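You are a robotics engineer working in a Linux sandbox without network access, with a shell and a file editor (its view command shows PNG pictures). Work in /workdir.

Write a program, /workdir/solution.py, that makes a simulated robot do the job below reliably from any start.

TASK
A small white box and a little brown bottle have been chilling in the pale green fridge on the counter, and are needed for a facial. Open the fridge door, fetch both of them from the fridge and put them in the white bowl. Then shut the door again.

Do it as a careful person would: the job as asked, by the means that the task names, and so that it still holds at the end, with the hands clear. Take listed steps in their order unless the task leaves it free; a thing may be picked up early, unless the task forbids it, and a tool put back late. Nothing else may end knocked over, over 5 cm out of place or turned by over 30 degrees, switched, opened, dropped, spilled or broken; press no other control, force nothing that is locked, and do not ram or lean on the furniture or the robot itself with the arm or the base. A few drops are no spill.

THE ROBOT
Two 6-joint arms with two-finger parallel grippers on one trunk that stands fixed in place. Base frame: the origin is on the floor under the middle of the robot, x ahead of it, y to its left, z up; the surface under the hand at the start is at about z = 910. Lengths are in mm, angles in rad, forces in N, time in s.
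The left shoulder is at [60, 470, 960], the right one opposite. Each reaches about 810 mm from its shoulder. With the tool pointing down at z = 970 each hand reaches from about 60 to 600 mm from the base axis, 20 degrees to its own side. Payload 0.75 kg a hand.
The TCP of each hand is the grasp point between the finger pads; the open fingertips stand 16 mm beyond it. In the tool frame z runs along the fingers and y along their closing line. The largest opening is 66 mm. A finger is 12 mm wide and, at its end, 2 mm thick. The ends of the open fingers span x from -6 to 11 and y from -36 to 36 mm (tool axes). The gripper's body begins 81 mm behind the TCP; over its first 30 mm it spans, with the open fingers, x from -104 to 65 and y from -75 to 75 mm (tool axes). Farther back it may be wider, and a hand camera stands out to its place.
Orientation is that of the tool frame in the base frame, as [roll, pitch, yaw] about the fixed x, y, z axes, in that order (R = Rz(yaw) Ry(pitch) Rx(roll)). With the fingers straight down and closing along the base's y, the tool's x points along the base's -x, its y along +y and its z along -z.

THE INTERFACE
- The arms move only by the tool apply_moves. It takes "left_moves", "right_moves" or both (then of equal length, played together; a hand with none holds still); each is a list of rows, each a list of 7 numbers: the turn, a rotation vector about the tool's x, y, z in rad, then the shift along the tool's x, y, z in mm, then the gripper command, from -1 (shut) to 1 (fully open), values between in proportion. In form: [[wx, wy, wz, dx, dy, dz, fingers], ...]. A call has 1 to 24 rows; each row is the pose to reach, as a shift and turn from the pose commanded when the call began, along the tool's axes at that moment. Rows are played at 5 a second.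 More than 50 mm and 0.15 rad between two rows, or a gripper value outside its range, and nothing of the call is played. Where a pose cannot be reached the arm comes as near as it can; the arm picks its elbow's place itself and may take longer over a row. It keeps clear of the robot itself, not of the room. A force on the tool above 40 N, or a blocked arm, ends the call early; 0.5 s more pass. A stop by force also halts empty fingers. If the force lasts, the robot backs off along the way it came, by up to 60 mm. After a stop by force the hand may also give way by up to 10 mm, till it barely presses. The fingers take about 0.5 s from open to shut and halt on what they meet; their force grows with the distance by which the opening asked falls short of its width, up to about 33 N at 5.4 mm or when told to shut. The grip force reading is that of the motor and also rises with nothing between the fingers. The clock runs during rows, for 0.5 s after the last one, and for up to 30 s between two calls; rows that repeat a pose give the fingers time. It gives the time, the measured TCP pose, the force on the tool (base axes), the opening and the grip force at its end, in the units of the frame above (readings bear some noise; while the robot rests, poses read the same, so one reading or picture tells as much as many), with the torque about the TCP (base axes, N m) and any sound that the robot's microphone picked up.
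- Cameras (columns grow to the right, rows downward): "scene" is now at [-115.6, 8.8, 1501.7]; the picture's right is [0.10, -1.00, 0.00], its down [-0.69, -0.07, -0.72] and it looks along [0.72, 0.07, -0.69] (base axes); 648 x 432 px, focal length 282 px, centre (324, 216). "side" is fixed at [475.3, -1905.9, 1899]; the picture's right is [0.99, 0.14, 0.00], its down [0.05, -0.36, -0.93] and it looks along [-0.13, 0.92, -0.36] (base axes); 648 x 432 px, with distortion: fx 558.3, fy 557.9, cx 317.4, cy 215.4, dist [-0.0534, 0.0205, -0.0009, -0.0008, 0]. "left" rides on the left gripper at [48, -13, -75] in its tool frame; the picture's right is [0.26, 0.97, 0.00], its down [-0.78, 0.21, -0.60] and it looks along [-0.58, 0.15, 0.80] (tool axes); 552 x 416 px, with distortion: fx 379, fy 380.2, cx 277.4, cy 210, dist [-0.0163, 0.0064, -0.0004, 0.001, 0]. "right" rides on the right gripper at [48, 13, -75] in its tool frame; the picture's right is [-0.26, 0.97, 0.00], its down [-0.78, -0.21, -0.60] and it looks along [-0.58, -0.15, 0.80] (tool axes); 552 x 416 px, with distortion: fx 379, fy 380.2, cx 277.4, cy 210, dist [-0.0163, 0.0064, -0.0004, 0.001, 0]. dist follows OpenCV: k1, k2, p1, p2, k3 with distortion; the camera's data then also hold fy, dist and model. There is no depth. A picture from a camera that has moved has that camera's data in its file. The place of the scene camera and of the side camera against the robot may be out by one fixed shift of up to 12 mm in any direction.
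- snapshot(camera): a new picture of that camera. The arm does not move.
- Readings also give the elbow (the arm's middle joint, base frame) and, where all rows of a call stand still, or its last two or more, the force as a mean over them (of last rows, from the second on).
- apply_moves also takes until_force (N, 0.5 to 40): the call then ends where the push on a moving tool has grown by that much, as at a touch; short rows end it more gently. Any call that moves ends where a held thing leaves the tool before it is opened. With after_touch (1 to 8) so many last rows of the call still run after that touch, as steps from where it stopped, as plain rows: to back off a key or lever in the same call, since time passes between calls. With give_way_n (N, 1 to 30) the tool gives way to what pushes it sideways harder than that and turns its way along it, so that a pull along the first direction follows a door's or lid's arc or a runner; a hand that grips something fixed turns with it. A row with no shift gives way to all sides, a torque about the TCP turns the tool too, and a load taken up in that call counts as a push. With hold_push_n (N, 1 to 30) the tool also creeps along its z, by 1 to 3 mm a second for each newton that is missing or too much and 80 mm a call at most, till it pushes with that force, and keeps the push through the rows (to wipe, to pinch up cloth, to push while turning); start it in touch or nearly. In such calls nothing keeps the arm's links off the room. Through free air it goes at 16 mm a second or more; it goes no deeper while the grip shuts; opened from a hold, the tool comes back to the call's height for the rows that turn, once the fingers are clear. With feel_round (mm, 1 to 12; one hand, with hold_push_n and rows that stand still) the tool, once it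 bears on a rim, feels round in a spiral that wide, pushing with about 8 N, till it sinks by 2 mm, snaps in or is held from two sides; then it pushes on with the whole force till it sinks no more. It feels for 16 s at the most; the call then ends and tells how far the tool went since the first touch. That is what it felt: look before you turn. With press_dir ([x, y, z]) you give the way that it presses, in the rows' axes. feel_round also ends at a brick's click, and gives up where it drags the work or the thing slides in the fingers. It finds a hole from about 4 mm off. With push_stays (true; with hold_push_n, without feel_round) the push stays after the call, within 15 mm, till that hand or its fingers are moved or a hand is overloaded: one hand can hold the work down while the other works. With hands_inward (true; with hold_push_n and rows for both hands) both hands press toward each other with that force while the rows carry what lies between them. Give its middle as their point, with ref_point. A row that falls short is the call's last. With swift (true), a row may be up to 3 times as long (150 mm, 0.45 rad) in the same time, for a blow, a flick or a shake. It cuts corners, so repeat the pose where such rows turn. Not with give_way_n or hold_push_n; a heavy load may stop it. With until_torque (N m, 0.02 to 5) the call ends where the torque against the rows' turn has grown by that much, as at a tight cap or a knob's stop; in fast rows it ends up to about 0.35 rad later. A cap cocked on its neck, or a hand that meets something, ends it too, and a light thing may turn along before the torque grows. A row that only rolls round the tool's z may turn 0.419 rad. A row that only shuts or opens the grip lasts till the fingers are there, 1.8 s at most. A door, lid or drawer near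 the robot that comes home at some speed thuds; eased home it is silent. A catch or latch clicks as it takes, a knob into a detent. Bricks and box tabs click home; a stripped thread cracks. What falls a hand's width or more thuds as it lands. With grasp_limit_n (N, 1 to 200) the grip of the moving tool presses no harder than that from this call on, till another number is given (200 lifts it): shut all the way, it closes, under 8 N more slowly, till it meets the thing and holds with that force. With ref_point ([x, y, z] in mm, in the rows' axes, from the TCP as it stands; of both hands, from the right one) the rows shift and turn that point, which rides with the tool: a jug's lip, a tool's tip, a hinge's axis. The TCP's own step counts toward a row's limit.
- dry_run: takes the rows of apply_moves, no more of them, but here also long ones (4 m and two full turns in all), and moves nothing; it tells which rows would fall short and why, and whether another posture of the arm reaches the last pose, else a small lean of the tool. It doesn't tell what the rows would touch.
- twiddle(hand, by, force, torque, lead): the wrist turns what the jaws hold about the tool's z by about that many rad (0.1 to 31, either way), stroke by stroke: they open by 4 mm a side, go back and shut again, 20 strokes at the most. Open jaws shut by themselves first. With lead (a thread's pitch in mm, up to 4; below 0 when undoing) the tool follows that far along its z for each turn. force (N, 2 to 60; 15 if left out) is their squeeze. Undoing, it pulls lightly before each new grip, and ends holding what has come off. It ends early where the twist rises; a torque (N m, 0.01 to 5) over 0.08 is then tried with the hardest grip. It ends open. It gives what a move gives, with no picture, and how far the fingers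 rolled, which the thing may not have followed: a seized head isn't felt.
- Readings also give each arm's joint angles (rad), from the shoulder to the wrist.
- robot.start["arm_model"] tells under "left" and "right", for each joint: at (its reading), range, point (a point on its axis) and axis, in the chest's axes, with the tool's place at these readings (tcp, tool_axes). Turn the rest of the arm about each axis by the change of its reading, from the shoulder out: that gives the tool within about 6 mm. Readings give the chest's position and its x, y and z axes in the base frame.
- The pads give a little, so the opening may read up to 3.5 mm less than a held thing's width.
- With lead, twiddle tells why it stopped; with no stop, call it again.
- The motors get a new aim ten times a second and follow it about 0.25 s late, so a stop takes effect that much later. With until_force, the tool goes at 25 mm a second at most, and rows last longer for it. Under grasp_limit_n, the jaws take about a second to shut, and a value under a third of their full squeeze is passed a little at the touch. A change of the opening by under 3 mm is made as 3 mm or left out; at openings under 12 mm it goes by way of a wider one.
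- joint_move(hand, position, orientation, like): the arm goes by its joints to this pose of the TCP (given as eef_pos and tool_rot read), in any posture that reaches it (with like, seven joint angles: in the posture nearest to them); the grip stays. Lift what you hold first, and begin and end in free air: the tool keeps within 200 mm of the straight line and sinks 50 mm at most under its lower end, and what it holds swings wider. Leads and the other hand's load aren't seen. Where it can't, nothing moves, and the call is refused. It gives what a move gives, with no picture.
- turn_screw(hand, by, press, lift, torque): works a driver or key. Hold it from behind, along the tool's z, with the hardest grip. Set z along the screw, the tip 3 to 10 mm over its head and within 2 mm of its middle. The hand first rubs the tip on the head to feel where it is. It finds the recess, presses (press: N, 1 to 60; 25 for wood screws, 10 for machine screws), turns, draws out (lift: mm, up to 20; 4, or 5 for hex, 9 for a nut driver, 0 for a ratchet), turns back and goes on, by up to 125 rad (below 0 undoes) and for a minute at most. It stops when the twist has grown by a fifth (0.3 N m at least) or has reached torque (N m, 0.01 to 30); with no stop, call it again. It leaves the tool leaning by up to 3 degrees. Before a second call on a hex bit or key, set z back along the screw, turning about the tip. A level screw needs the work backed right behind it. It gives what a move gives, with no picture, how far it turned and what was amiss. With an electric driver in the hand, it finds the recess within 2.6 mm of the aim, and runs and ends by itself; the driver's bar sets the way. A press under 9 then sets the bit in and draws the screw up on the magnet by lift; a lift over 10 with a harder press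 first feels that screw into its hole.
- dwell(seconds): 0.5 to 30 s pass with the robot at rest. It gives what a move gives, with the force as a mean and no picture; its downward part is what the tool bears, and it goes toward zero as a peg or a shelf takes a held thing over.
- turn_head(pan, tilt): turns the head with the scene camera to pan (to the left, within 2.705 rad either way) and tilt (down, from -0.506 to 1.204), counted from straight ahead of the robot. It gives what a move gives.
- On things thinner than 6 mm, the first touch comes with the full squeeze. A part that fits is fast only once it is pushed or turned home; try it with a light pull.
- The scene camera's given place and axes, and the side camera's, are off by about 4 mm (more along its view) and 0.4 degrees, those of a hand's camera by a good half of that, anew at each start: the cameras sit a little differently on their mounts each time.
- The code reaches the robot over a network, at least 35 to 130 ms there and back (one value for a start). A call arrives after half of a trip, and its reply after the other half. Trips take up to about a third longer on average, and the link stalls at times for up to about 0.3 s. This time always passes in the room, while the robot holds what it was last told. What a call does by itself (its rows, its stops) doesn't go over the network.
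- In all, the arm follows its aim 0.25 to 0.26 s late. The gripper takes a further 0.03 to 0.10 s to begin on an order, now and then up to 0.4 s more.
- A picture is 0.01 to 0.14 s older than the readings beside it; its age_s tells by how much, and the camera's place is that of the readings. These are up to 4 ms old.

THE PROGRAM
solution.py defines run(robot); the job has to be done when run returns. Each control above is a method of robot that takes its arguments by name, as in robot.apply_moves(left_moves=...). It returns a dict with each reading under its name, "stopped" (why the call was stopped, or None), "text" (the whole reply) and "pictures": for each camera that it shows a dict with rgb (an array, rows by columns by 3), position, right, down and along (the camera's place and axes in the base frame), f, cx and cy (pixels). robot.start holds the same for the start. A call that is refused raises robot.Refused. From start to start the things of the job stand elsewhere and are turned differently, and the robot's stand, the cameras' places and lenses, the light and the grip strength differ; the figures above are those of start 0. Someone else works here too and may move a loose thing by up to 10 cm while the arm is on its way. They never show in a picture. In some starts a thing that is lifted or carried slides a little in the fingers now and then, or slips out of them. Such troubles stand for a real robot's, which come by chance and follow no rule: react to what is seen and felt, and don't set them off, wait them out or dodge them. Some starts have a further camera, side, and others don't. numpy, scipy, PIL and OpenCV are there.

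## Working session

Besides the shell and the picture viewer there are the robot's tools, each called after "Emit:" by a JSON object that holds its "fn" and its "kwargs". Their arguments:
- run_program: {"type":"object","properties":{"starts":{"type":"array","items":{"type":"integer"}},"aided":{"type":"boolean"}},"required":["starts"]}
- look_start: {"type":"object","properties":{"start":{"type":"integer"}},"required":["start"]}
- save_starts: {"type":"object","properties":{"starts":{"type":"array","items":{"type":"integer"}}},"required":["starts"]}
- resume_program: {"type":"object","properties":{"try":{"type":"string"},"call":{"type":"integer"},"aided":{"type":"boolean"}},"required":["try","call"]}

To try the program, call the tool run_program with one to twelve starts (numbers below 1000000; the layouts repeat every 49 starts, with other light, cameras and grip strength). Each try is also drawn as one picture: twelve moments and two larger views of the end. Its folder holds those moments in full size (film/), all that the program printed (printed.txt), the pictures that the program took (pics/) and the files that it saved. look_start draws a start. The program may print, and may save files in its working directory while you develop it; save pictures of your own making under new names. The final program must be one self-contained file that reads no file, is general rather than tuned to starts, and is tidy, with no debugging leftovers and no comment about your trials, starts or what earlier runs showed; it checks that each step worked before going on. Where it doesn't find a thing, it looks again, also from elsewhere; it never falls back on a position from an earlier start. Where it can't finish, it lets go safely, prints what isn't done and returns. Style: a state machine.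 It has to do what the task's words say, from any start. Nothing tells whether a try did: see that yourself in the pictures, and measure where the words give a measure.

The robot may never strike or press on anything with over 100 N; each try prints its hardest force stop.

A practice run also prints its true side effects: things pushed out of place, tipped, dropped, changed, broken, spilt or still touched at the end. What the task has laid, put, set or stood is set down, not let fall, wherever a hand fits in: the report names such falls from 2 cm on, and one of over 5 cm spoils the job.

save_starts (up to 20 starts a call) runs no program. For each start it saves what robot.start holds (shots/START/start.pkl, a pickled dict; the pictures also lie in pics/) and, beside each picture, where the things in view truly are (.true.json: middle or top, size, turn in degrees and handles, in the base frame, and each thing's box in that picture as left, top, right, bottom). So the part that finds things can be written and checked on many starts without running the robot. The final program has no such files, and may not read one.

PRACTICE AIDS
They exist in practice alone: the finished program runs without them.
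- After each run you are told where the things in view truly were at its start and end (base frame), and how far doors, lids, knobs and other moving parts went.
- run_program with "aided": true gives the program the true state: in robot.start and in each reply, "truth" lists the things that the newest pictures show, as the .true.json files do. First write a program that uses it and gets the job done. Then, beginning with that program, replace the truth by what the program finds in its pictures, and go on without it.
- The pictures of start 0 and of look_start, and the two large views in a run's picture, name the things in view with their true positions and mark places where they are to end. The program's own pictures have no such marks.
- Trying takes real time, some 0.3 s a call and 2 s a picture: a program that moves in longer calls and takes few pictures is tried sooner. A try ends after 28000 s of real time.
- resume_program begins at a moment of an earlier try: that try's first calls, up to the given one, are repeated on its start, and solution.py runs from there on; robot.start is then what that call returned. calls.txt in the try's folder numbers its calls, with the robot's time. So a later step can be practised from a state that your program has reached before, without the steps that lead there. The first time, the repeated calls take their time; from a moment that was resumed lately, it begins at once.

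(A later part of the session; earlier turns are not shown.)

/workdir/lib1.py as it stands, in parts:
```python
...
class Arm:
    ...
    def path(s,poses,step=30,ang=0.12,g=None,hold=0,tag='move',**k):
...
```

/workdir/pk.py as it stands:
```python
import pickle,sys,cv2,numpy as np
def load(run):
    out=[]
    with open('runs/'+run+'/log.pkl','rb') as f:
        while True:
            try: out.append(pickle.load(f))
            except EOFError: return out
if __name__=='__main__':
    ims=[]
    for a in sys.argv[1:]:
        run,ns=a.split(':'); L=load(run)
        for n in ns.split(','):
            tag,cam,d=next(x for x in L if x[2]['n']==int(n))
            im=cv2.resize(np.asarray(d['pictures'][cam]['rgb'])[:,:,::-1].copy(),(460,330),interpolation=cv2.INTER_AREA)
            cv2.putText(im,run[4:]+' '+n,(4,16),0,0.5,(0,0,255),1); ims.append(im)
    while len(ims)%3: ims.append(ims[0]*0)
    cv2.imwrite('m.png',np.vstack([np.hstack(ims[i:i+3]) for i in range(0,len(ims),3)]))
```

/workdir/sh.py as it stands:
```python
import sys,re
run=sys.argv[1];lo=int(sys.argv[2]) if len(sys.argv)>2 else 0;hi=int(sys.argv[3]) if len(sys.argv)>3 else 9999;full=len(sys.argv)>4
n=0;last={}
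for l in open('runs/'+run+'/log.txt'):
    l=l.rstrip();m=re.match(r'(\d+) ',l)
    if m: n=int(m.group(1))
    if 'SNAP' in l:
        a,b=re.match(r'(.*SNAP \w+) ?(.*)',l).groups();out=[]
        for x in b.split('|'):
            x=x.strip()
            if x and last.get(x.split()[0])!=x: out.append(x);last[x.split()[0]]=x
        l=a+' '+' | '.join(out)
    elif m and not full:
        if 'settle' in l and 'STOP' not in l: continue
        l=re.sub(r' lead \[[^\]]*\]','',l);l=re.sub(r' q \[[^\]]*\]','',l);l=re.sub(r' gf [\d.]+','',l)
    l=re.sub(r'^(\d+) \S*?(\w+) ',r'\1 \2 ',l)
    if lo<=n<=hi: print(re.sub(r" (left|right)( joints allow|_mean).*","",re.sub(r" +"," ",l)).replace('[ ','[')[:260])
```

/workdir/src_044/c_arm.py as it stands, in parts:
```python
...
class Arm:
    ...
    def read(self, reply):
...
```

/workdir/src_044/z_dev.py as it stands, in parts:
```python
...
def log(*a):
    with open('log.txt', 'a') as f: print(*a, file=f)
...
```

Emit:
{"fn": "run_program", "kwargs": {"starts": [21,3,11,19,27,36,41,46], "aided": true}}

```text
start 21: the program ran to its end; ended at 243 s after 197 calls; force stops 0; side effects: none; picture: runs/046_start21/film.png
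truly, at the start (base frame, mm): skincare fridge door middle [463.0, -49.0, 1070.0], turned to 0.0 degrees (shut 0.0, open 115.0); manicure soak bowl middle [428.0, 245.0, 938.0], turned 172.0 degrees; coconut oil bottle middle [430.0, 510.0, 979.0], turned -90.0 degrees; cooling globe middle [400.0, 410.0, 972.0], turned 90.0 degrees; almond oil bottle middle [430.0, 610.0, 979.0], turned -90.0 degrees; cooling globe middle [520.0, 410.0, 972.0], turned 90.0 degrees; teal wax pot middle [400.0, 730.0, 954.0], turned 90.0 degrees; jade roller stone middle [550.0, 295.0, 921.0], turned to 1.6 degrees (shut 0.0, open 360.0); massage oil warmer power switch middle [626.0, 555.0, 945.0], turned to -10.0 degrees (shut -10.0, open 10.0); jade roller middle [550.0, 233.0, 918.0], turned 180.0 degrees; massage oil warmer middle [680.0, 550.0, 965.0], turned -90.0 degrees
truly, at the end (base frame, mm): skincare fridge door middle [463.0, -49.0, 1070.0], turned to 0.0 degrees (shut 0.0, open 115.0); lavender oil bottle middle [452.0, 241.0, 961.0], turned -59.0 degrees; manicure soak bowl middle [428.0, 245.0, 938.0], turned 172.0 degrees; eye gel box middle [412.0, 244.0, 966.0], turned 89.0 degrees; coconut oil bottle middle [430.0, 510.0, 979.0], turned -90.0 degrees; cooling globe middle [400.0, 410.0, 972.0], turned 90.0 degrees; almond oil bottle middle [430.0, 610.0, 979.0], turned -90.0 degrees; cooling globe middle [520.0, 410.0, 972.0], turned 90.0 degrees; teal wax pot middle [400.0, 730.0, 954.0], turned 90.0 degrees; jade roller stone middle [550.0, 295.0, 921.0], turned to 1.6 degrees (shut 0.0, open 360.0)
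truly, parts that move: skincare fridge door turns from 0 (shut) to 115 (open) degrees: 0 at the start, 0 to 97.3 on the way, 0 at the end; jade roller stone turns from 0 (shut) to 360 (open) degrees: 1.6 at the start, 1.6 to 1.6 on the way, 1.6 at the end; massage oil warmer power switch turns from -10 (shut) to 10 (open) degrees: -10 at the start, -10 to -10 on the way, -10 at the end
place: the bottle slipped out of the fingers
Both are in the bowl and the door is shut.

start 3: the program ran to its end; ended at 120 s after 109 calls; force stops 0; side effects: none; picture: runs/046_start3/film.png
truly, at the start (base frame, mm): skincare fridge door middle [463.0, -49.0, 1070.0], turned to 0.0 degrees (shut 0.0, open 115.0); manicure soak bowl middle [388.0, 195.0, 938.0], turned 4.0 degrees; skincare fridge power switch middle [530.0, -189.0, 960.0], turned to -10.0 degrees (shut -10.0, open 10.0); skincare fridge middle [620.0, -50.0, 1065.0], turned -90.0 degrees; jade roller middle [550.0, 233.0, 918.0], turned 180.0 degrees; cooling globe middle [400.0, 410.0, 972.0], turned 90.0 degrees; jade roller stone middle [550.0, 295.0, 921.0], turned to 1.6 degrees (shut 0.0, open 360.0)
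truly, at the end (base frame, mm): skincare fridge door middle [461.0, -45.0, 1070.0], turned to 0.0 degrees (shut 0.0, open 115.0); lavender oil bottle middle [499.0, -2.0, 1005.0], turned 89.0 degrees; manicure soak bowl middle [388.0, 195.0, 938.0], turned 4.0 degrees; eye gel box middle [498.0, -67.0, 1010.0], turned 89.0 degrees; coconut oil bottle middle [430.0, 510.0, 979.0], turned -90.0 degrees; cooling globe middle [400.0, 410.0, 972.0], turned 90.0 degrees; almond oil bottle middle [430.0, 610.0, 979.0], turned -90.0 degrees; cooling globe middle [520.0, 410.0, 972.0], turned 90.0 degrees; teal wax pot middle [400.0, 730.0, 954.0], turned 90.0 degrees; jade roller stone middle [550.0, 295.0, 921.0], turned to 1.6 degrees (shut 0.0, open 360.0); skincare fridge power switch middle [527.0, -186.0, 960.0], turned to -10.0 degrees (shut -10.0, open 10.0)
truly, parts that move: skincare fridge door turns from 0 (shut) to 115 (open) degrees: 0 at the start, 0 to 27.8 on the way, 0 at the end; skincare fridge power switch turns from -10 (shut) to 10 (open) degrees: -10 at the start, -10 to -10 on the way, -10 at the end; jade roller stone turns from 0 (shut) to 360 (open) degrees: 1.6 at the start, 1.6 to 1.6 on the way, 1.6 at the end
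open_door: the door has not come along
open_door: I can't see the handle
open_door: I can't see the handle
open_door: I can't see the handle
Not done: the bottle is not in the bowl; the box is not in the bowl

start 11: the program ran to its end; ended at 222 s after 181 calls; force stops 0; side effects: none; picture: runs/046_start11/film.png
truly, at the start (base frame, mm): skincare fridge door middle [463.0, -49.0, 1070.0], turned to 0.0 degrees (shut 0.0, open 115.0); manicure soak bowl middle [343.0, 292.0, 938.0], turned 12.0 degrees; coconut oil bottle middle [430.0, 510.0, 979.0], turned -90.0 degrees; cooling globe middle [400.0, 410.0, 972.0], turned 90.0 degrees; almond oil bottle middle [430.0, 610.0, 979.0], turned -90.0 degrees; cooling globe middle [520.0, 410.0, 972.0], turned 90.0 degrees; teal wax pot middle [400.0, 730.0, 954.0], turned 90.0 degrees; jade roller stone middle [550.0, 295.0, 921.0], turned to 1.6 degrees (shut 0.0, open 360.0); massage oil warmer power switch middle [626.0, 555.0, 945.0], turned to -10.0 degrees (shut -10.0, open 10.0); jade roller middle [550.0, 233.0, 918.0], turned 180.0 degrees; massage oil warmer middle [680.0, 550.0, 965.0], turned -90.0 degrees
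truly, at the end (base frame, mm): skincare fridge door middle [460.0, -45.0, 1070.0], turned to 0.0 degrees (shut 0.0, open 115.0); lavender oil bottle middle [356.0, 278.0, 960.0], turned -136.0 degrees; manicure soak bowl middle [343.0, 292.0, 938.0], turned 12.0 degrees; eye gel box middle [321.0, 298.0, 966.0], turned 80.0 degrees; coconut oil bottle middle [430.0, 510.0, 979.0], turned -90.0 degrees; cooling globe middle [400.0, 410.0, 972.0], turned 90.0 degrees; almond oil bottle middle [430.0, 610.0, 979.0], turned -90.0 degrees; cooling globe middle [520.0, 410.0, 972.0], turned 90.0 degrees; teal wax pot middle [400.0, 730.0, 954.0], turned 90.0 degrees; skincare fridge power switch middle [524.0, -186.0, 960.0], turned to -10.0 degrees (shut -10.0, open 10.0); jade roller stone middle [550.0, 295.0, 921.0], turned to 1.6 degrees (shut 0.0, open 360.0)
truly, parts that move: skincare fridge door turns from 0 (shut) to 115 (open) degrees: 0 at the start, 0 to 95.3 on the way, 0 at the end; jade roller stone turns from 0 (shut) to 360 (open) degrees: 1.6 at the start, 1.6 to 1.6 on the way, 1.6 at the end; massage oil warmer power switch turns from -10 (shut) to 10 (open) degrees: -10 at the start, -10 to -10 on the way, -10 at the end; skincare fridge power switch turns from -10 (shut) to 10 (open) degrees: -10 at the start, -10 to -10 on the way, -10 at the end; right warming counter cupboard door turns from 0 (shut) to 94 (open) degrees: 0 at the start, 0 to 0 on the way, 0 at the end
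lift: the bottle slipped out of the fingers
Both are in the bowl and the door is shut.

start 19: the program ran to its end; ended at 255 s after 210 calls; force stops 0; side effects: none; picture: runs/046_start19/film.png
truly, at the start (base frame, mm): skincare fridge door middle [463.0, 51.0, 1070.0], turned to 0.0 degrees (shut 0.0, open 115.0); manicure soak bowl middle [385.0, 372.0, 938.0], turned 128.0 degrees; skincare fridge middle [620.0, 50.0, 1065.0], turned -90.0 degrees; jade roller middle [550.0, 333.0, 918.0], turned 180.0 degrees; cooling globe middle [400.0, 510.0, 972.0], turned 90.0 degrees; jade roller stone middle [550.0, 395.0, 921.0], turned to 1.6 degrees (shut 0.0, open 360.0)
truly, at the end (base frame, mm): skincare fridge door middle [462.0, 52.0, 1070.0], turned to 0.0 degrees (shut 0.0, open 115.0); lavender oil bottle middle [411.0, 374.0, 960.0], turned -58.0 degrees; manicure soak bowl middle [385.0, 372.0, 938.0], turned 128.0 degrees; eye gel box middle [363.0, 367.0, 966.0], turned 99.0 degrees; cooling globe middle [400.0, 510.0, 972.0], turned 90.0 degrees; coconut oil bottle middle [430.0, 610.0, 979.0], turned -90.0 degrees; cooling globe middle [520.0, 510.0, 972.0], turned 90.0 degrees; almond oil bottle middle [430.0, 710.0, 979.0], turned -90.0 degrees; jade roller stone middle [550.0, 395.0, 921.0], turned to 1.6 degrees (shut 0.0, open 360.0); jade roller middle [550.0, 333.0, 918.0], turned 180.0 degrees
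truly, parts that move: skincare fridge door turns from 0 (shut) to 115 (open) degrees: 0 at the start, 0 to 95.6 on the way, 0 at the end; jade roller stone turns from 0 (shut) to 360 (open) degrees: 1.6 at the start, 1.6 to 1.6 on the way, 1.6 at the end; massage oil warmer power switch turns from -10 (shut) to 10 (open) degrees: -10 at the start, -10 to -10 on the way, -10 at the end
place: the bottle slipped out of the fingers
Both are in the bowl and the door is shut.

start 27: the program ran to its end; ended at 370 s after 299 calls; force stops 0; side effects: none; picture: runs/046_start27/film.png
truly, at the start (base frame, mm): skincare fridge door middle [463.0, -49.0, 1070.0], turned to 0.0 degrees (shut 0.0, open 115.0); manicure soak bowl middle [376.0, 226.0, 938.0], turned 61.0 degrees; skincare fridge power switch middle [530.0, -189.0, 960.0], turned to -10.0 degrees (shut -10.0, open 10.0); skincare fridge middle [620.0, -50.0, 1065.0], turned -90.0 degrees; jade roller middle [550.0, 233.0, 918.0], turned 180.0 degrees; cooling globe middle [400.0, 410.0, 972.0], turned 90.0 degrees; jade roller stone middle [550.0, 295.0, 921.0], turned to 1.6 degrees (shut 0.0, open 360.0)
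truly, at the end (base frame, mm): skincare fridge door middle [316.0, -176.0, 1070.0], turned to 93.2 degrees (shut 0.0, open 115.0); lavender oil bottle middle [369.0, 232.0, 931.0], turned -47.0 degrees; manicure soak bowl middle [376.0, 227.0, 938.0], turned 61.0 degrees; eye gel box middle [296.0, 264.0, 962.0], turned 61.0 degrees; coconut oil bottle middle [430.0, 510.0, 979.0], turned -90.0 degrees; cooling globe middle [400.0, 410.0, 972.0], turned 90.0 degrees; almond oil bottle middle [430.0, 610.0, 979.0], turned -90.0 degrees; cooling globe middle [520.0, 410.0, 972.0], turned 90.0 degrees; teal wax pot middle [400.0, 730.0, 954.0], turned 90.0 degrees; jade roller stone middle [550.0, 295.0, 921.0], turned to 1.6 degrees (shut 0.0, open 360.0)
truly, parts that move: skincare fridge door turns from 0 (shut) to 115 (open) degrees: 0 at the start, 0 to 93.4 on the way, 93.2 at the end; skincare fridge power switch turns from -10 (shut) to 10 (open) degrees: -10 at the start, -10 to -10 on the way, -10 at the end; jade roller stone turns from 0 (shut) to 360 (open) degrees: 1.6 at the start, 1.6 to 1.6 on the way, 1.6 at the end; massage oil warmer power switch turns from -10 (shut) to 10 (open) degrees: -10 at the start, -10 to -10 on the way, -10 at the end; right warming counter cupboard door turns from 0 (shut) to 94 (open) degrees: 0 at the start, 0 to 0 on the way, 0 at the end
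lift: the bottle slipped out of the fingers
place: I don't see the box in the bowl
pick: the box isn't where it seemed to be
pick: the box isn't where it seemed to be
pick: the box isn't where it seemed to be
pick: the hand has no room to take the box
search: I can't find the box
pick: the box isn't where it seemed to be
Not done: the box is not in the bowl; the door may not be shut

start 36: the program ran to its end; ended at 299 s after 250 calls; force stops 0; side effects: none; picture: runs/046_start36/film.png
truly, at the start (base frame, mm): skincare fridge door middle [563.0, 51.0, 1070.0], turned to 0.0 degrees (shut 0.0, open 115.0); manicure soak bowl middle [464.0, 318.0, 938.0], turned 69.0 degrees; cooling globe middle [500.0, 510.0, 972.0], turned 90.0 degrees
truly, at the end (base frame, mm): skincare fridge door middle [563.0, 50.0, 1070.0], turned to 0.0 degrees (shut 0.0, open 115.0); lavender oil bottle middle [449.0, 315.0, 930.0], turned -94.0 degrees; manicure soak bowl middle [453.0, 316.0, 938.0], turned 69.0 degrees; eye gel box middle [406.0, 320.0, 978.0], turned 88.0 degrees; cooling globe middle [500.0, 510.0, 972.0], turned 90.0 degrees; coconut oil bottle middle [530.0, 610.0, 979.0], turned -90.0 degrees; almond oil bottle middle [530.0, 710.0, 979.0], turned -90.0 degrees; cooling globe middle [620.0, 510.0, 972.0], turned 90.0 degrees
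truly, parts that move: skincare fridge door turns from 0 (shut) to 115 (open) degrees: 0 at the start, 0 to 96.3 on the way, 0 at the end; jade roller stone turns from 0 (shut) to 360 (open) degrees: 1.6 at the start, 1.6 to 1.6 on the way, 1.6 at the end; massage oil warmer power switch turns from -10 (shut) to 10 (open) degrees: -10 at the start, -10 to -10 on the way, -10 at the end
lift: the bottle slipped out of the fingers
search: I can't find the bottle
search: I can't find the bottle
Both are in the bowl and the door is shut.

start 41: the program ran to its end; ended at 225 s after 181 calls; force stops 0; side effects: none; picture: runs/046_start41/film.png
truly, at the start (base frame, mm): skincare fridge door middle [463.0, -49.0, 1070.0], turned to 0.0 degrees (shut 0.0, open 115.0); manicure soak bowl middle [300.0, 212.0, 938.0], turned 47.0 degrees; cooling globe middle [400.0, 410.0, 972.0], turned 90.0 degrees; skincare fridge middle [620.0, -50.0, 1065.0], turned -90.0 degrees; jade roller middle [550.0, 233.0, 918.0], turned 180.0 degrees; jade roller stone middle [550.0, 295.0, 921.0], turned to 1.6 degrees (shut 0.0, open 360.0)
truly, at the end (base frame, mm): skincare fridge door middle [459.0, -50.0, 1070.0], turned to 0.0 degrees (shut 0.0, open 115.0); lavender oil bottle middle [315.0, 198.0, 960.0], turned 69.0 degrees; manicure soak bowl middle [300.0, 212.0, 938.0], turned 47.0 degrees; eye gel box middle [284.0, 216.0, 966.0], turned 70.0 degrees; coconut oil bottle middle [430.0, 510.0, 979.0], turned -90.0 degrees; cooling globe middle [400.0, 410.0, 972.0], turned 90.0 degrees; almond oil bottle middle [430.0, 610.0, 979.0], turned -90.0 degrees; cooling globe middle [520.0, 410.0, 972.0], turned 90.0 degrees; teal wax pot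 middle [400.0, 730.0, 954.0], turned 90.0 degrees; jade roller stone middle [550.0, 295.0, 921.0], turned to 1.6 degrees (shut 0.0, open 360.0)
truly, parts that move: skincare fridge door turns from 0 (shut) to 115 (open) degrees: 0 at the start, 0 to 99 on the way, 0 at the end; jade roller stone turns from 0 (shut) to 360 (open) degrees: 1.6 at the start, 1.6 to 1.6 on the way, 1.6 at the end; skincare fridge power switch turns from -10 (shut) to 10 (open) degrees: -10 at the start, -10 to -10 on the way, -10 at the end
lift: the bottle slipped out of the fingers
Both are in the bowl and the door is shut.

start 46: the program ran to its end; ended at 218 s after 179 calls; force stops 0; side effects: none; picture: runs/046_start46/film.png
truly, at the start (base frame, mm): skincare fridge door middle [463.0, -49.0, 1070.0], turned to 0.0 degrees (shut 0.0, open 115.0); manicure soak bowl middle [429.0, 246.0, 938.0], turned -179.0 degrees; skincare fridge power switch middle [530.0, -189.0, 960.0], turned to -10.0 degrees (shut -10.0, open 10.0); skincare fridge middle [620.0, -50.0, 1065.0], turned -90.0 degrees; jade roller middle [550.0, 233.0, 918.0], turned 180.0 degrees; cooling globe middle [400.0, 410.0, 972.0], turned 90.0 degrees; jade roller stone middle [550.0, 295.0, 921.0], turned to 1.6 degrees (shut 0.0, open 360.0)
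truly, at the end (base frame, mm): skincare fridge door middle [462.0, -49.0, 1070.0], turned to 0.0 degrees (shut 0.0, open 115.0); lavender oil bottle middle [448.0, 245.0, 961.0], turned -134.0 degrees; manicure soak bowl middle [429.0, 246.0, 938.0], turned -180.0 degrees; eye gel box middle [410.0, 251.0, 966.0], turned 88.0 degrees; coconut oil bottle middle [430.0, 510.0, 979.0], turned -90.0 degrees; cooling globe middle [400.0, 410.0, 972.0], turned 90.0 degrees; almond oil bottle middle [430.0, 610.0, 979.0], turned -90.0 degrees; cooling globe middle [520.0, 410.0, 972.0], turned 90.0 degrees; teal wax pot middle [400.0, 730.0, 954.0], turned 90.0 degrees; jade roller stone middle [550.0, 295.0, 921.0], turned to 1.6 degrees (shut 0.0, open 360.0); skincare fridge power switch middle [530.0, -189.0, 960.0], turned to -10.0 degrees (shut -10.0, open 10.0)
truly, parts that move: skincare fridge door turns from 0 (shut) to 115 (open) degrees: 0 at the start, 0 to 96.2 on the way, 0 at the end; skincare fridge power switch turns from -10 (shut) to 10 (open) degrees: -10 at the start, -10 to -10 on the way, -10 at the end; jade roller stone turns from 0 (shut) to 360 (open) degrees: 1.6 at the start, 1.6 to 1.6 on the way, 1.6 at the end; massage oil warmer power switch turns from -10 (shut) to 10 (open) degrees: -10 at the start, -10 to -10 on the way, -10 at the end
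lift: the bottle slipped out of the fingers
Both are in the bowl and the door is shut.
```

```bash
cd /workdir && python3 sh.py 046_start3 | cut -c1-200 | sed -n 14,175p
```

```text
10 travel l t13 at [280.5 295.2 1193.2] err [0.5 -4.8 -6.8] F [1. -3.3 -6.9] w 66.1
== clear_way
 lack -42.1
== open_door
11 joint_move l t15 at [259.1 450.3 1200.4] err [-20.9 150.3 0.4] F [-4.7 0.1 -11.2] w 66.1
 far look 230 leeway 21
12 sight_handle l t18 at [299. 252.1 1078.9] err [0.7 2.4 3.9] F [-0.5 1. 6.4] w 66.1
13 look SNAP left 
 handle far [-0.1 2.4 -11. ] q1.21
14 sight_handle l t20 at [368.3 134.9 1108.3] err [-0.9 5.1 -5.2] F [-7.3 6.3 -1.5] w 66.1
16 look SNAP left 
 handle near [4.2 3. -6.4] q1.29 shift [2.9 4.7 -5.1]
17 sight_handle l t23 at [390.8 102.4 1086.8] err [0. -0.5 -1.6] F [-8.7 8.5 -2.2] w 66.1
18 look SNAP left 
 handle near [3.7 1.2 -5.4] q1.20 shift [1.8 3.8 -4.3]
19 take_handle l t24 at [403.3 76.8 1072.3] err [-0. 0.4 0.6] F [-9.8 10.5 -1.4] w 26.9
20 take_handle l t25 at [413.6 58.4 1058.1] err [-1.3 0.3 -1.1] F [-9.7 9.5 0. ] w 26.9
21 grip l t26 at [417.6 59.9 1057.6] err [2.7 1.8 -1.6] F [-7.7 9.8 0.2] w 11.5
 anchor [0.2 1.8 0. ] shift [2. 5.6 -4.3] angle 0.0
22 overview SNAP scene door [462, -49, 1070] 0.0
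 see_cabinet [682.7 -42.6 910. ] 8.6 q0.27 s0.07
23 draw_steadily l t27 at [417.6 60. 1057.5] err [1.3 -1.4 -1.7] F [6.8 -8. 3.4] w 11.5
 advance -0.0 R 10.5 T 0.1 draw 2.0 swivel 0.0
24 draw_steadily l t28 at [417.5 60.2 1057.5] err [2.3 -2.4 -1.7] F [14.5 -15.3 4.8] w 11.5
 advance 0.1 R 21.1 T -0.9 draw 3.6 swivel 0.0
25 draw_steadily l t29 at [417.4 60.1 1057.5] err [4.1 -0.9 -1.7] F [14.3 -12.5 3.7] w 11.5
 advance 0.2 R 18.8 T -2.6 draw 3.6 swivel -0.3
26 draw_steadily l t30 at [417.3 60.1 1057.5] err [6.4 0.3 -1.7] F [14.4 -11.2 2.5] w 11.5
 advance 0.3 R 17.9 T -3.5 draw 4.3 swivel -0.5
27 draw_steadily l t31 at [417.1 60. 1057.6] err [8.8 1.1 -1.6] F [14.2 -12.9 2. ] w 11.5
 advance 0.5 R 19.1 T -2.2 draw 5.4 swivel -0.8
28 draw_steadily l t31 at [416.9 60.1 1057.5] err [11.3 2. -1.7] F [22.7 -16.9 4.5] w 11.5
 advance 0.7 R 27.7 T -6.0 draw 6.4 swivel -1.1
29 draw_steadily l t32 at [416.7 60.2 1057.5] err [13. 3.8 -1.7] F [22.1 -14.7 3.8] w 11.5
 advance 0.9 R 25.6 T -7.0 draw 6.3 swivel -1.4
30 draw_steadily l t33 at [416.6 60.1 1057.5] err [15.2 5. -1.7] F [25.4 -16.1 3.2] w 11.5
 advance 1.0 R 28.8 T -8.6 draw 6.8 swivel -1.6
31 draw_steadily l t34 at [416.5 60.1 1057.5] err [17.2 6.5 -1.7] F [23.6 -11.5 1.8] w 11.5
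 advance 1.1 R 24.2 T -10.2 draw 7.0 swivel -1.9
32 draw_steadily l t35 at [416.3 60.2 1057.2] err [19.7 7.3 -2. ] F [28.7 -17.5 4.1] w 11.5
 advance 1.3 R 32.1 T -10.1 draw 8.1 swivel -2.2
33 draw_steadily l t35 at [416.3 60.2 1057.2] err [21.7 8.8 -2. ] F [30.5 -14.5 2.8] w 11.5
 advance 1.3 R 31.0 T -13.5 draw 8.2 swivel -2.5
34 draw_steadily l t36 at [416.1 60.2 1057.2] err [23.7 10.2 -2. ] F [30.7 -15.5 4.4] w 11.5
 advance 1.5 R 31.9 T -13.0 draw 8.4 swivel -2.7
35 draw_steadily l t37 at [415.5 59.9 1057.5] err [25.1 11.4 -1.7] F [31.3 -13.2 2.3] w 11.5
 advance 2.1 R 30.5 T -14.9 draw 8.6 swivel -3.0
36 draw_steadily l t38 at [402.9 57.4 1057.1] err [14.7 10.3 -2.1] F [6.5 6.5 4.4] w 11.5
 advance 14.7 R -0.6 T -9.2 draw 8.7 swivel -3.3
37 draw_steadily l t39 at [399.4 56.3 1057.7] err [10.4 8.5 -1.5] F [7.4 4.5 6.1] w 11.5
38 draw_steadily l t39 at [394.4 55.2 1057.9] err [6.5 3.4 -1.3] F [8.8 -2.8 5.8] w 11.5
39 unlatch l t40 at [388.6 53.9 1058.2] err [4.2 0.3 -1. ] F [9.3 -8.6 6.5] w 11.5
40 overview SNAP scene door [446, -49, 1070] 7.1
 see_cabinet [683.1 -40.8 910. ] 8.5 q0.37 s0.08
 see_bowl [380.2 194. 910. ] q1.00 s0.59
 slid 1.8 came 29.0
41 swing l t43 at [310. 19.8 1060.9] err [2. 1.4 1.9] F [5.1 2.9 0.1] w 11.5
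42 relax l t44 at [309.5 19.4 1061. ] err [-0.5 -0.4 2. ] F [1.5 -2. -0.6] w 11.5
43 grip l t45 at [308.9 21.2 1058.6] err [-1.1 1.4 -0.4] F [-1.7 5.1 -2. ] w 31.8
44 leave_handle l t47 at [255.6 63. 1171.9] err [2.5 -3.6 -8.8] F [-0.1 3.4 -7.9] w 31.8
45 travel l t50 at [258.1 448.3 1200.5] err [-1.9 -1.7 0.5] F [-5.9 -0.5 -12.8] w 65.8
46 overview SNAP scene door [404, -56, 1070] 25.4 | fridge [619, -50, 1065] -90.0
 see_door [445.8 -185.9 909.9] 1.8 q0.61 free [439.7 -184. 910. ] 24.9 q0.70
 see_bowl [381.6 193.5 910. ] q1.00 s0.70
!! open_door: the door has not come along
== regain_door
47 travel l t51 at [257.8 448.3 1201.2] err [-2.2 -1.7 1.2] F [-6.2 0.5 -11.9] w 65.8
48 travel r t52 at [259.9 -454.5 1202.4] err [-0.1 -4.5 2.4] F [1.3 0.3 1.2] w 66.1
49 overview SNAP scene 
 see_door [445.7 -186. 909.8] 2.0 q0.66 free [453.6 -187.9 910. ] 5.2 q0.70
 see_bowl [381.7 193.5 910. ] q0.98 s0.70
== clear_way
 lack -43.4
== open_door
50 travel l t52 at [257.9 448.3 1201.6] err [-2.1 -1.7 1.6] F [-5.5 0.6 -8.8] w 65.8
 far look 230 leeway 23
51 sight_handle l t55 at [291.9 258.1 1078.9] err [-1.2 1.7 3.9] F [-0.4 1.2 6.3] w 65.8
52 look SNAP left bottle [499, -5, 1005] 90.0 | box [499, -70, 1010] 90.0
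 handle far [-13.5 -2. 17.9] q0.31
 far look 200 leeway 18
53 sight_handle l t57 at [305.1 234.1 1071.7] err [-4.1 3. -3.3] F [-7.1 7.2 -4.9] w 65.8
54 look SNAP left 
 handle far [-22.3 -63.1 -16. ] q0.62
 far look 170 leeway 14
55 sight_handle l t58 at [321.3 210.3 1072.9] err [-3.9 4.6 -2.1] F [-7. 8.1 -4.7] w 65.8
56 look SNAP left 
 handle far [-25.8 21.5 36.3] q0.27
 far look 140 leeway 12
57 sight_handle l t60 at [337.9 184.9 1071.5] err [-3.4 4.5 -3.5] F [-7.5 8.4 -3. ] w 65.8
58 look SNAP left 
 handle far [20.7 36.9 -16.8] q0.59
!! open_door: I can't see the handle
== regain_door
59 joint_move l t63 at [263.6 448.4 1196.2] err [-77.7 268. 121.2] F [2.8 -1.4 -7.7] w 65.8
60 travel r t64 at [259.7 -454.5 1202.7] err [-0.3 -4.5 2.7] F [2.3 -0.8 1.1] w 66.1
61 overview SNAP scene 
 see_door [445.5 -185.9 909.8] 2.1 q0.64 free [439.5 -184. 910. ] 24.8 q0.70
 see_bowl [381.6 193.5 910. ] q1.00 s0.70
== clear_way
 lack -43.4
== open_door
62 travel l t65 at [263. 449.3 1197.2] err [3. -0.7 -2.8] F [2.9 -2. -6. ] w 65.8
 far look 230 leeway 23
63 sight_handle l t68 at [292.2 256.2 1079.2] err [-0.9 -0.2 4.2] F [-0.5 1.5 6.8] w 65.8
64 look SNAP left 
 handle far [-22.5 -60.7 -16.5] q0.67
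 far look 200 leeway 18
65 sight_handle l t69 at [306.4 233.8 1070.5] err [-2.8 2.7 -4.5] F [-7.4 7.3 -3.2] w 65.8
66 look SNAP left 
 handle far [-25.8 14.7 9.7] q0.35
 far look 170 leeway 14
67 sight_handle l t71 at [322.1 206.7 1069.8] err [-3.1 1. -5.2] F [-7.1 8. -4.5] w 65.8
68 look SNAP left 
 handle far [-25.2 19.3 34.6] q0.27
 far look 140 leeway 12
69 sight_handle l t72 at [339.3 180.4 1069. ] err [-2. 0. -6.] F [-7.4 8.8 -3.3] w 65.8
70 look SNAP left 
 handle far [44.1 13.7 -35.2] q0.55
!! open_door: I can't see the handle
== regain_door
71 joint_move l t75 at [263.4 448.8 1196.6] err [-77.9 268.4 121.6] F [1.6 -0.9 -6.9] w 65.8
72 travel r t76 at [259.4 -454.3 1202.8] err [-0.6 -4.3 2.8] F [1.4 0.5 0.5] w 66.1
73 overview SNAP scene 
 see_door [445.7 -185.9 909.9] 2.0 q0.65 free [439.7 -184. 910. ] 24.9 q0.70
 see_bowl [381.6 193.5 910. ] q1.00 s0.70
== clear_way
 lack -43.4
== open_door
74 travel l t77 at [262.9 449.1 1197.4] err [2.9 -0.9 -2.6] F [1.6 -0.7 -5.8] w 65.8
 far look 230 leeway 23
75 sight_handle l t80 at [292.8 259.6 1077.5] err [-0.3 3.2 2.5] F [-0.5 3.1 7.5] w 65.8
76 look SNAP left 
 handle far [-13.7 -0.8 18.8] q0.28
 far look 200 leeway 18
77 sight_handle l t82 at [305.7 234.1 1070.5] err [-3.5 3. -4.5] F [-7.3 8. -5.2] w 65.8
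78 look SNAP left 
 handle far [-29.2 23.9 7.8] q0.34
 far look 170 leeway 14
79 sight_handle l t83 at [322.4 210.1 1069.7] err [-2.8 4.4 -5.3] F [-7. 7.5 -4.4] w 65.8
80 look SNAP left 
 handle far [-25.8 18.7 34.2] q0.32
 far look 140 leeway 12
81 sight_handle l t85 at [339.9 184. 1070. ] err [-1.4 3.6 -5. ] F [-7.2 8.5 -2.9] w 65.8
82 look SNAP left 
 handle far [-19.8 12.1 34.6] q0.23
!! open_door: I can't see the handle
== regain_door
83 joint_move l t88 at [263.6 448.4 1196.7] err [-77.7 268. 121.7] F [2.4 -1.3 -7.6] w 65.8
84 travel r t89 at [259.2 -454.3 1202.9] err [-0.8 -4.3 2.9] F [0.9 0.2 -0.2] w 66.1
85 overview SNAP scene 
 see_door [445.8 -186. 909.9] 2.3 q0.64 free [439.4 -183.9 910. ] 24.8 q0.70
 see_bowl [381.8 193.5 910. ] q0.98 s0.70
== clear_way
 lack -43.4
== shut_door
86 travel l t90 at [263.3 448.5 1197.6] err [3.3 -1.5 -2.4] F [2. -1.2 -5.6] w 65.8
87 travel r t90 at [259.2 -454.3 1202.9] err [-0.8 -4.3 2.9] F [0.7 -0.2 0. ] w 66.1
 far look 230 leeway 54
88 sight_handle r t93 at [193.9 -33.3 1077.5] err [2. -5.1 2.5] F [1.7 -14.5 -3.6] w 66.1
89 look SNAP right 
 handle far [0.6 12.2 -24.1] q0.60
 far look 200 leeway 50
```

View /workdir/runs/046_start3/film.png

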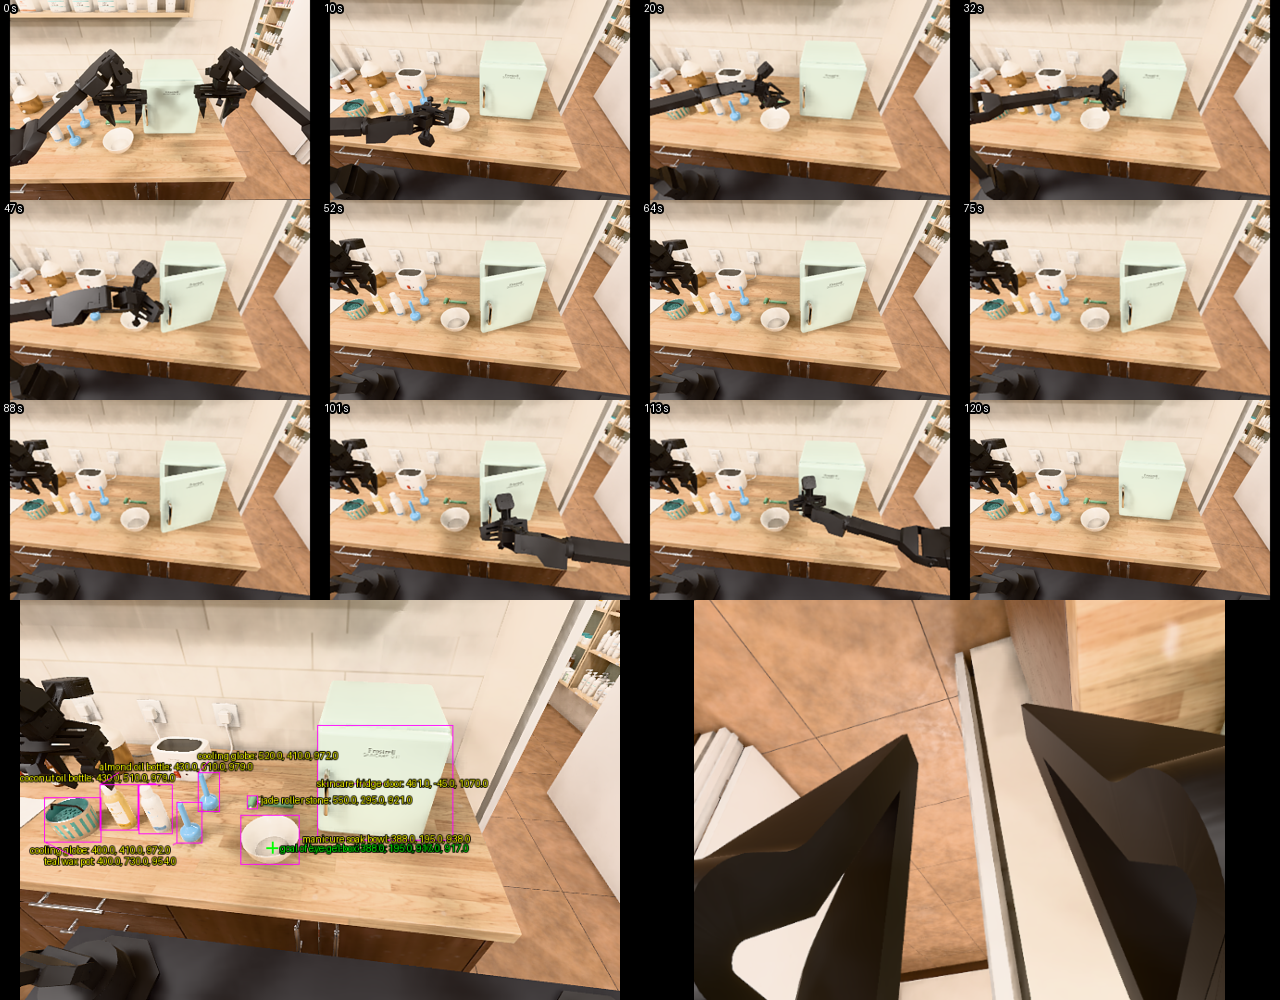

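```bash
cd /workdir && cat sh.py && head -14 src/z_dev.py && ls runs | sed 's/_start.*//' | uniq -c | tr '\n' ' ' && ls runs/046_start3 && grep -n "see_door\|fridge \[" runs/046_start3/printed.txt | head -5 | cut -c1-200; ls runs/046_start3/*.txt
```

```text
import sys,re
run=sys.argv[1];lo=int(sys.argv[2]) if len(sys.argv)>2 else 0;hi=int(sys.argv[3]) if len(sys.argv)>3 else 9999;full=len(sys.argv)>4
n=0;last={}
for l in open('runs/'+run+'/log.txt'):
    l=l.rstrip();m=re.match(r'(\d+) ',l)
    if m: n=int(m.group(1))
    if 'SNAP' in l:
        a,b=re.match(r'(.*SNAP \w+) ?(.*)',l).groups();out=[]
        for x in b.split('|'):
            x=x.strip()
            if x and last.get(x.split()[0])!=x: out.append(x);last[x.split()[0]]=x
        l=a+' '+' | '.join(out)
    elif m and not full:
        if 'settle' in l and 'STOP' not in l: continue
        l=re.sub(r' lead \[[^\]]*\]','',l);l=re.sub(r' q \[[^\]]*\]','',l);l=re.sub(r' gf [\d.]+','',l)
    l=re.sub(r'^(\d+) \S*?(\w+) ',r'\1 \2 ',l)
    if lo<=n<=hi: print(re.sub(r" (left|right)( joints allow|_mean).*","",re.sub(r" +"," ",l)).replace('[ ','[')[:260])

# ---------------------------------------------------------------- DEV ONLY
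import pickle, sys
np.set_printoptions(precision=1, suppress=True, linewidth=220)
TR = {}
NAMES = {'skincare fridge door': 'door', 'skincare fridge': 'fridge', 'eye gel box': 'box', 'lavender oil bottle': 'bottle', 'manicure soak bowl': 'bowl'}
def log(*a):
    with open('log.txt', 'a') as f: print(*a, file=f)
def caller():
    f = sys._getframe(2); out = []
    while f is not None and f.f_code.co_name not in ('run', '_run'):
        if f.f_code.co_name not in ('follow', 'try_follow', 'move', 'call', '<lambda>', '<listcomp>', '<genexpr>'): out.append(f.f_code.co_name)
        f = f.f_back
    return '.'.join(out[::-1][-3:])
      1 004       6 005       5 006       1 007       1 008       1 009       1 010       1 011       1 012       1 013       4 014       4 015       4 016       4 017       4 018      12 019      12 020       3 021       1 022       1 023       8 024       8 025       8 026      12 027       4 028       8 029       4 030       4 031       6 032       3 033      12 034      10 035       3 036      12 037      12 043      10 044       4 045       8 046 calls.txt
film
film.png
log.pkl
log.txt
pics
printed.txt
solution.py
runs/046_start3/calls.txt
runs/046_start3/log.txt
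runs/046_start3/printed.txt
```

```bash
cd /workdir && cat > t53.py <<'EOF'
# collect door measurements with truth
import re, glob, pickle, os, numpy as np
from pk import load
out=[]
num=r'(-?[\d.]+)'
for d in sorted(glob.glob('runs/0[2-4]*_start*')):
    run=d[5:]
    if int(run[:3])<24 or not os.path.exists(d+'/log.txt'): continue
    lines=open(d+'/log.txt').read().split('\n')
    fr=None; n=None; L=None; k=0
    for l in lines:
        m=re.match(r'\s+fridge \[\s*'+num+r'\s+'+num+r'\s+'+num+r'\s*\] '+num,l)
        if m: fr=[float(x) for x in m.groups()]
        m=re.match(r'\s+see_cabinet \[\s*'+num+r'\s+'+num+r'\s+'+num+r'\s*\] '+num+r' q'+num+' s'+num,l)
        if m and float(m.group(6))>0.35 and float(m.group(5))>0.7: fr=[float(x) for x in m.groups()[:4]]
        m=re.match(r'(\d+) \S+ SNAP scene',l)
        if m: n=int(m.group(1))
        if l.strip().startswith('see_door') and fr:
            L=L or load(run)
            dd=next(x[2] for x in L if x[2]['n']==n)
            if 'door' in dd['TR']:
                out.append(dict(run=run,n=n,fr=fr,pic=dd['pictures']['scene'],arms=dd['arms'],door=dd['TR']['door'],line=l.strip()))
pickle.dump(out,open('doorpics.pkl','wb'))
print(len(out)); print(out[0]['door'])
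print(np.histogram([o['door']['now'] for o in out],[-1,1,10,20,35,60,120]))
EOF
python3 t53.py
```

```text
333
{'name': 'skincare fridge door', 'centre': [461.0, -49.0, 1070.0], 'handles': [[421.0, 60.0, 1065.0]], 'moves': 'turns', 'axis': [0.0, 0.0, 1.0], 'pivot': [448.0, -182.0, 910.0], 'now': 0.0, 'shut_open': [0.0, 115.0]}
(array([157,   8,  30, 134,   0,   4]), array([ -1,   1,  10,  20,  35,  60, 120]))
```

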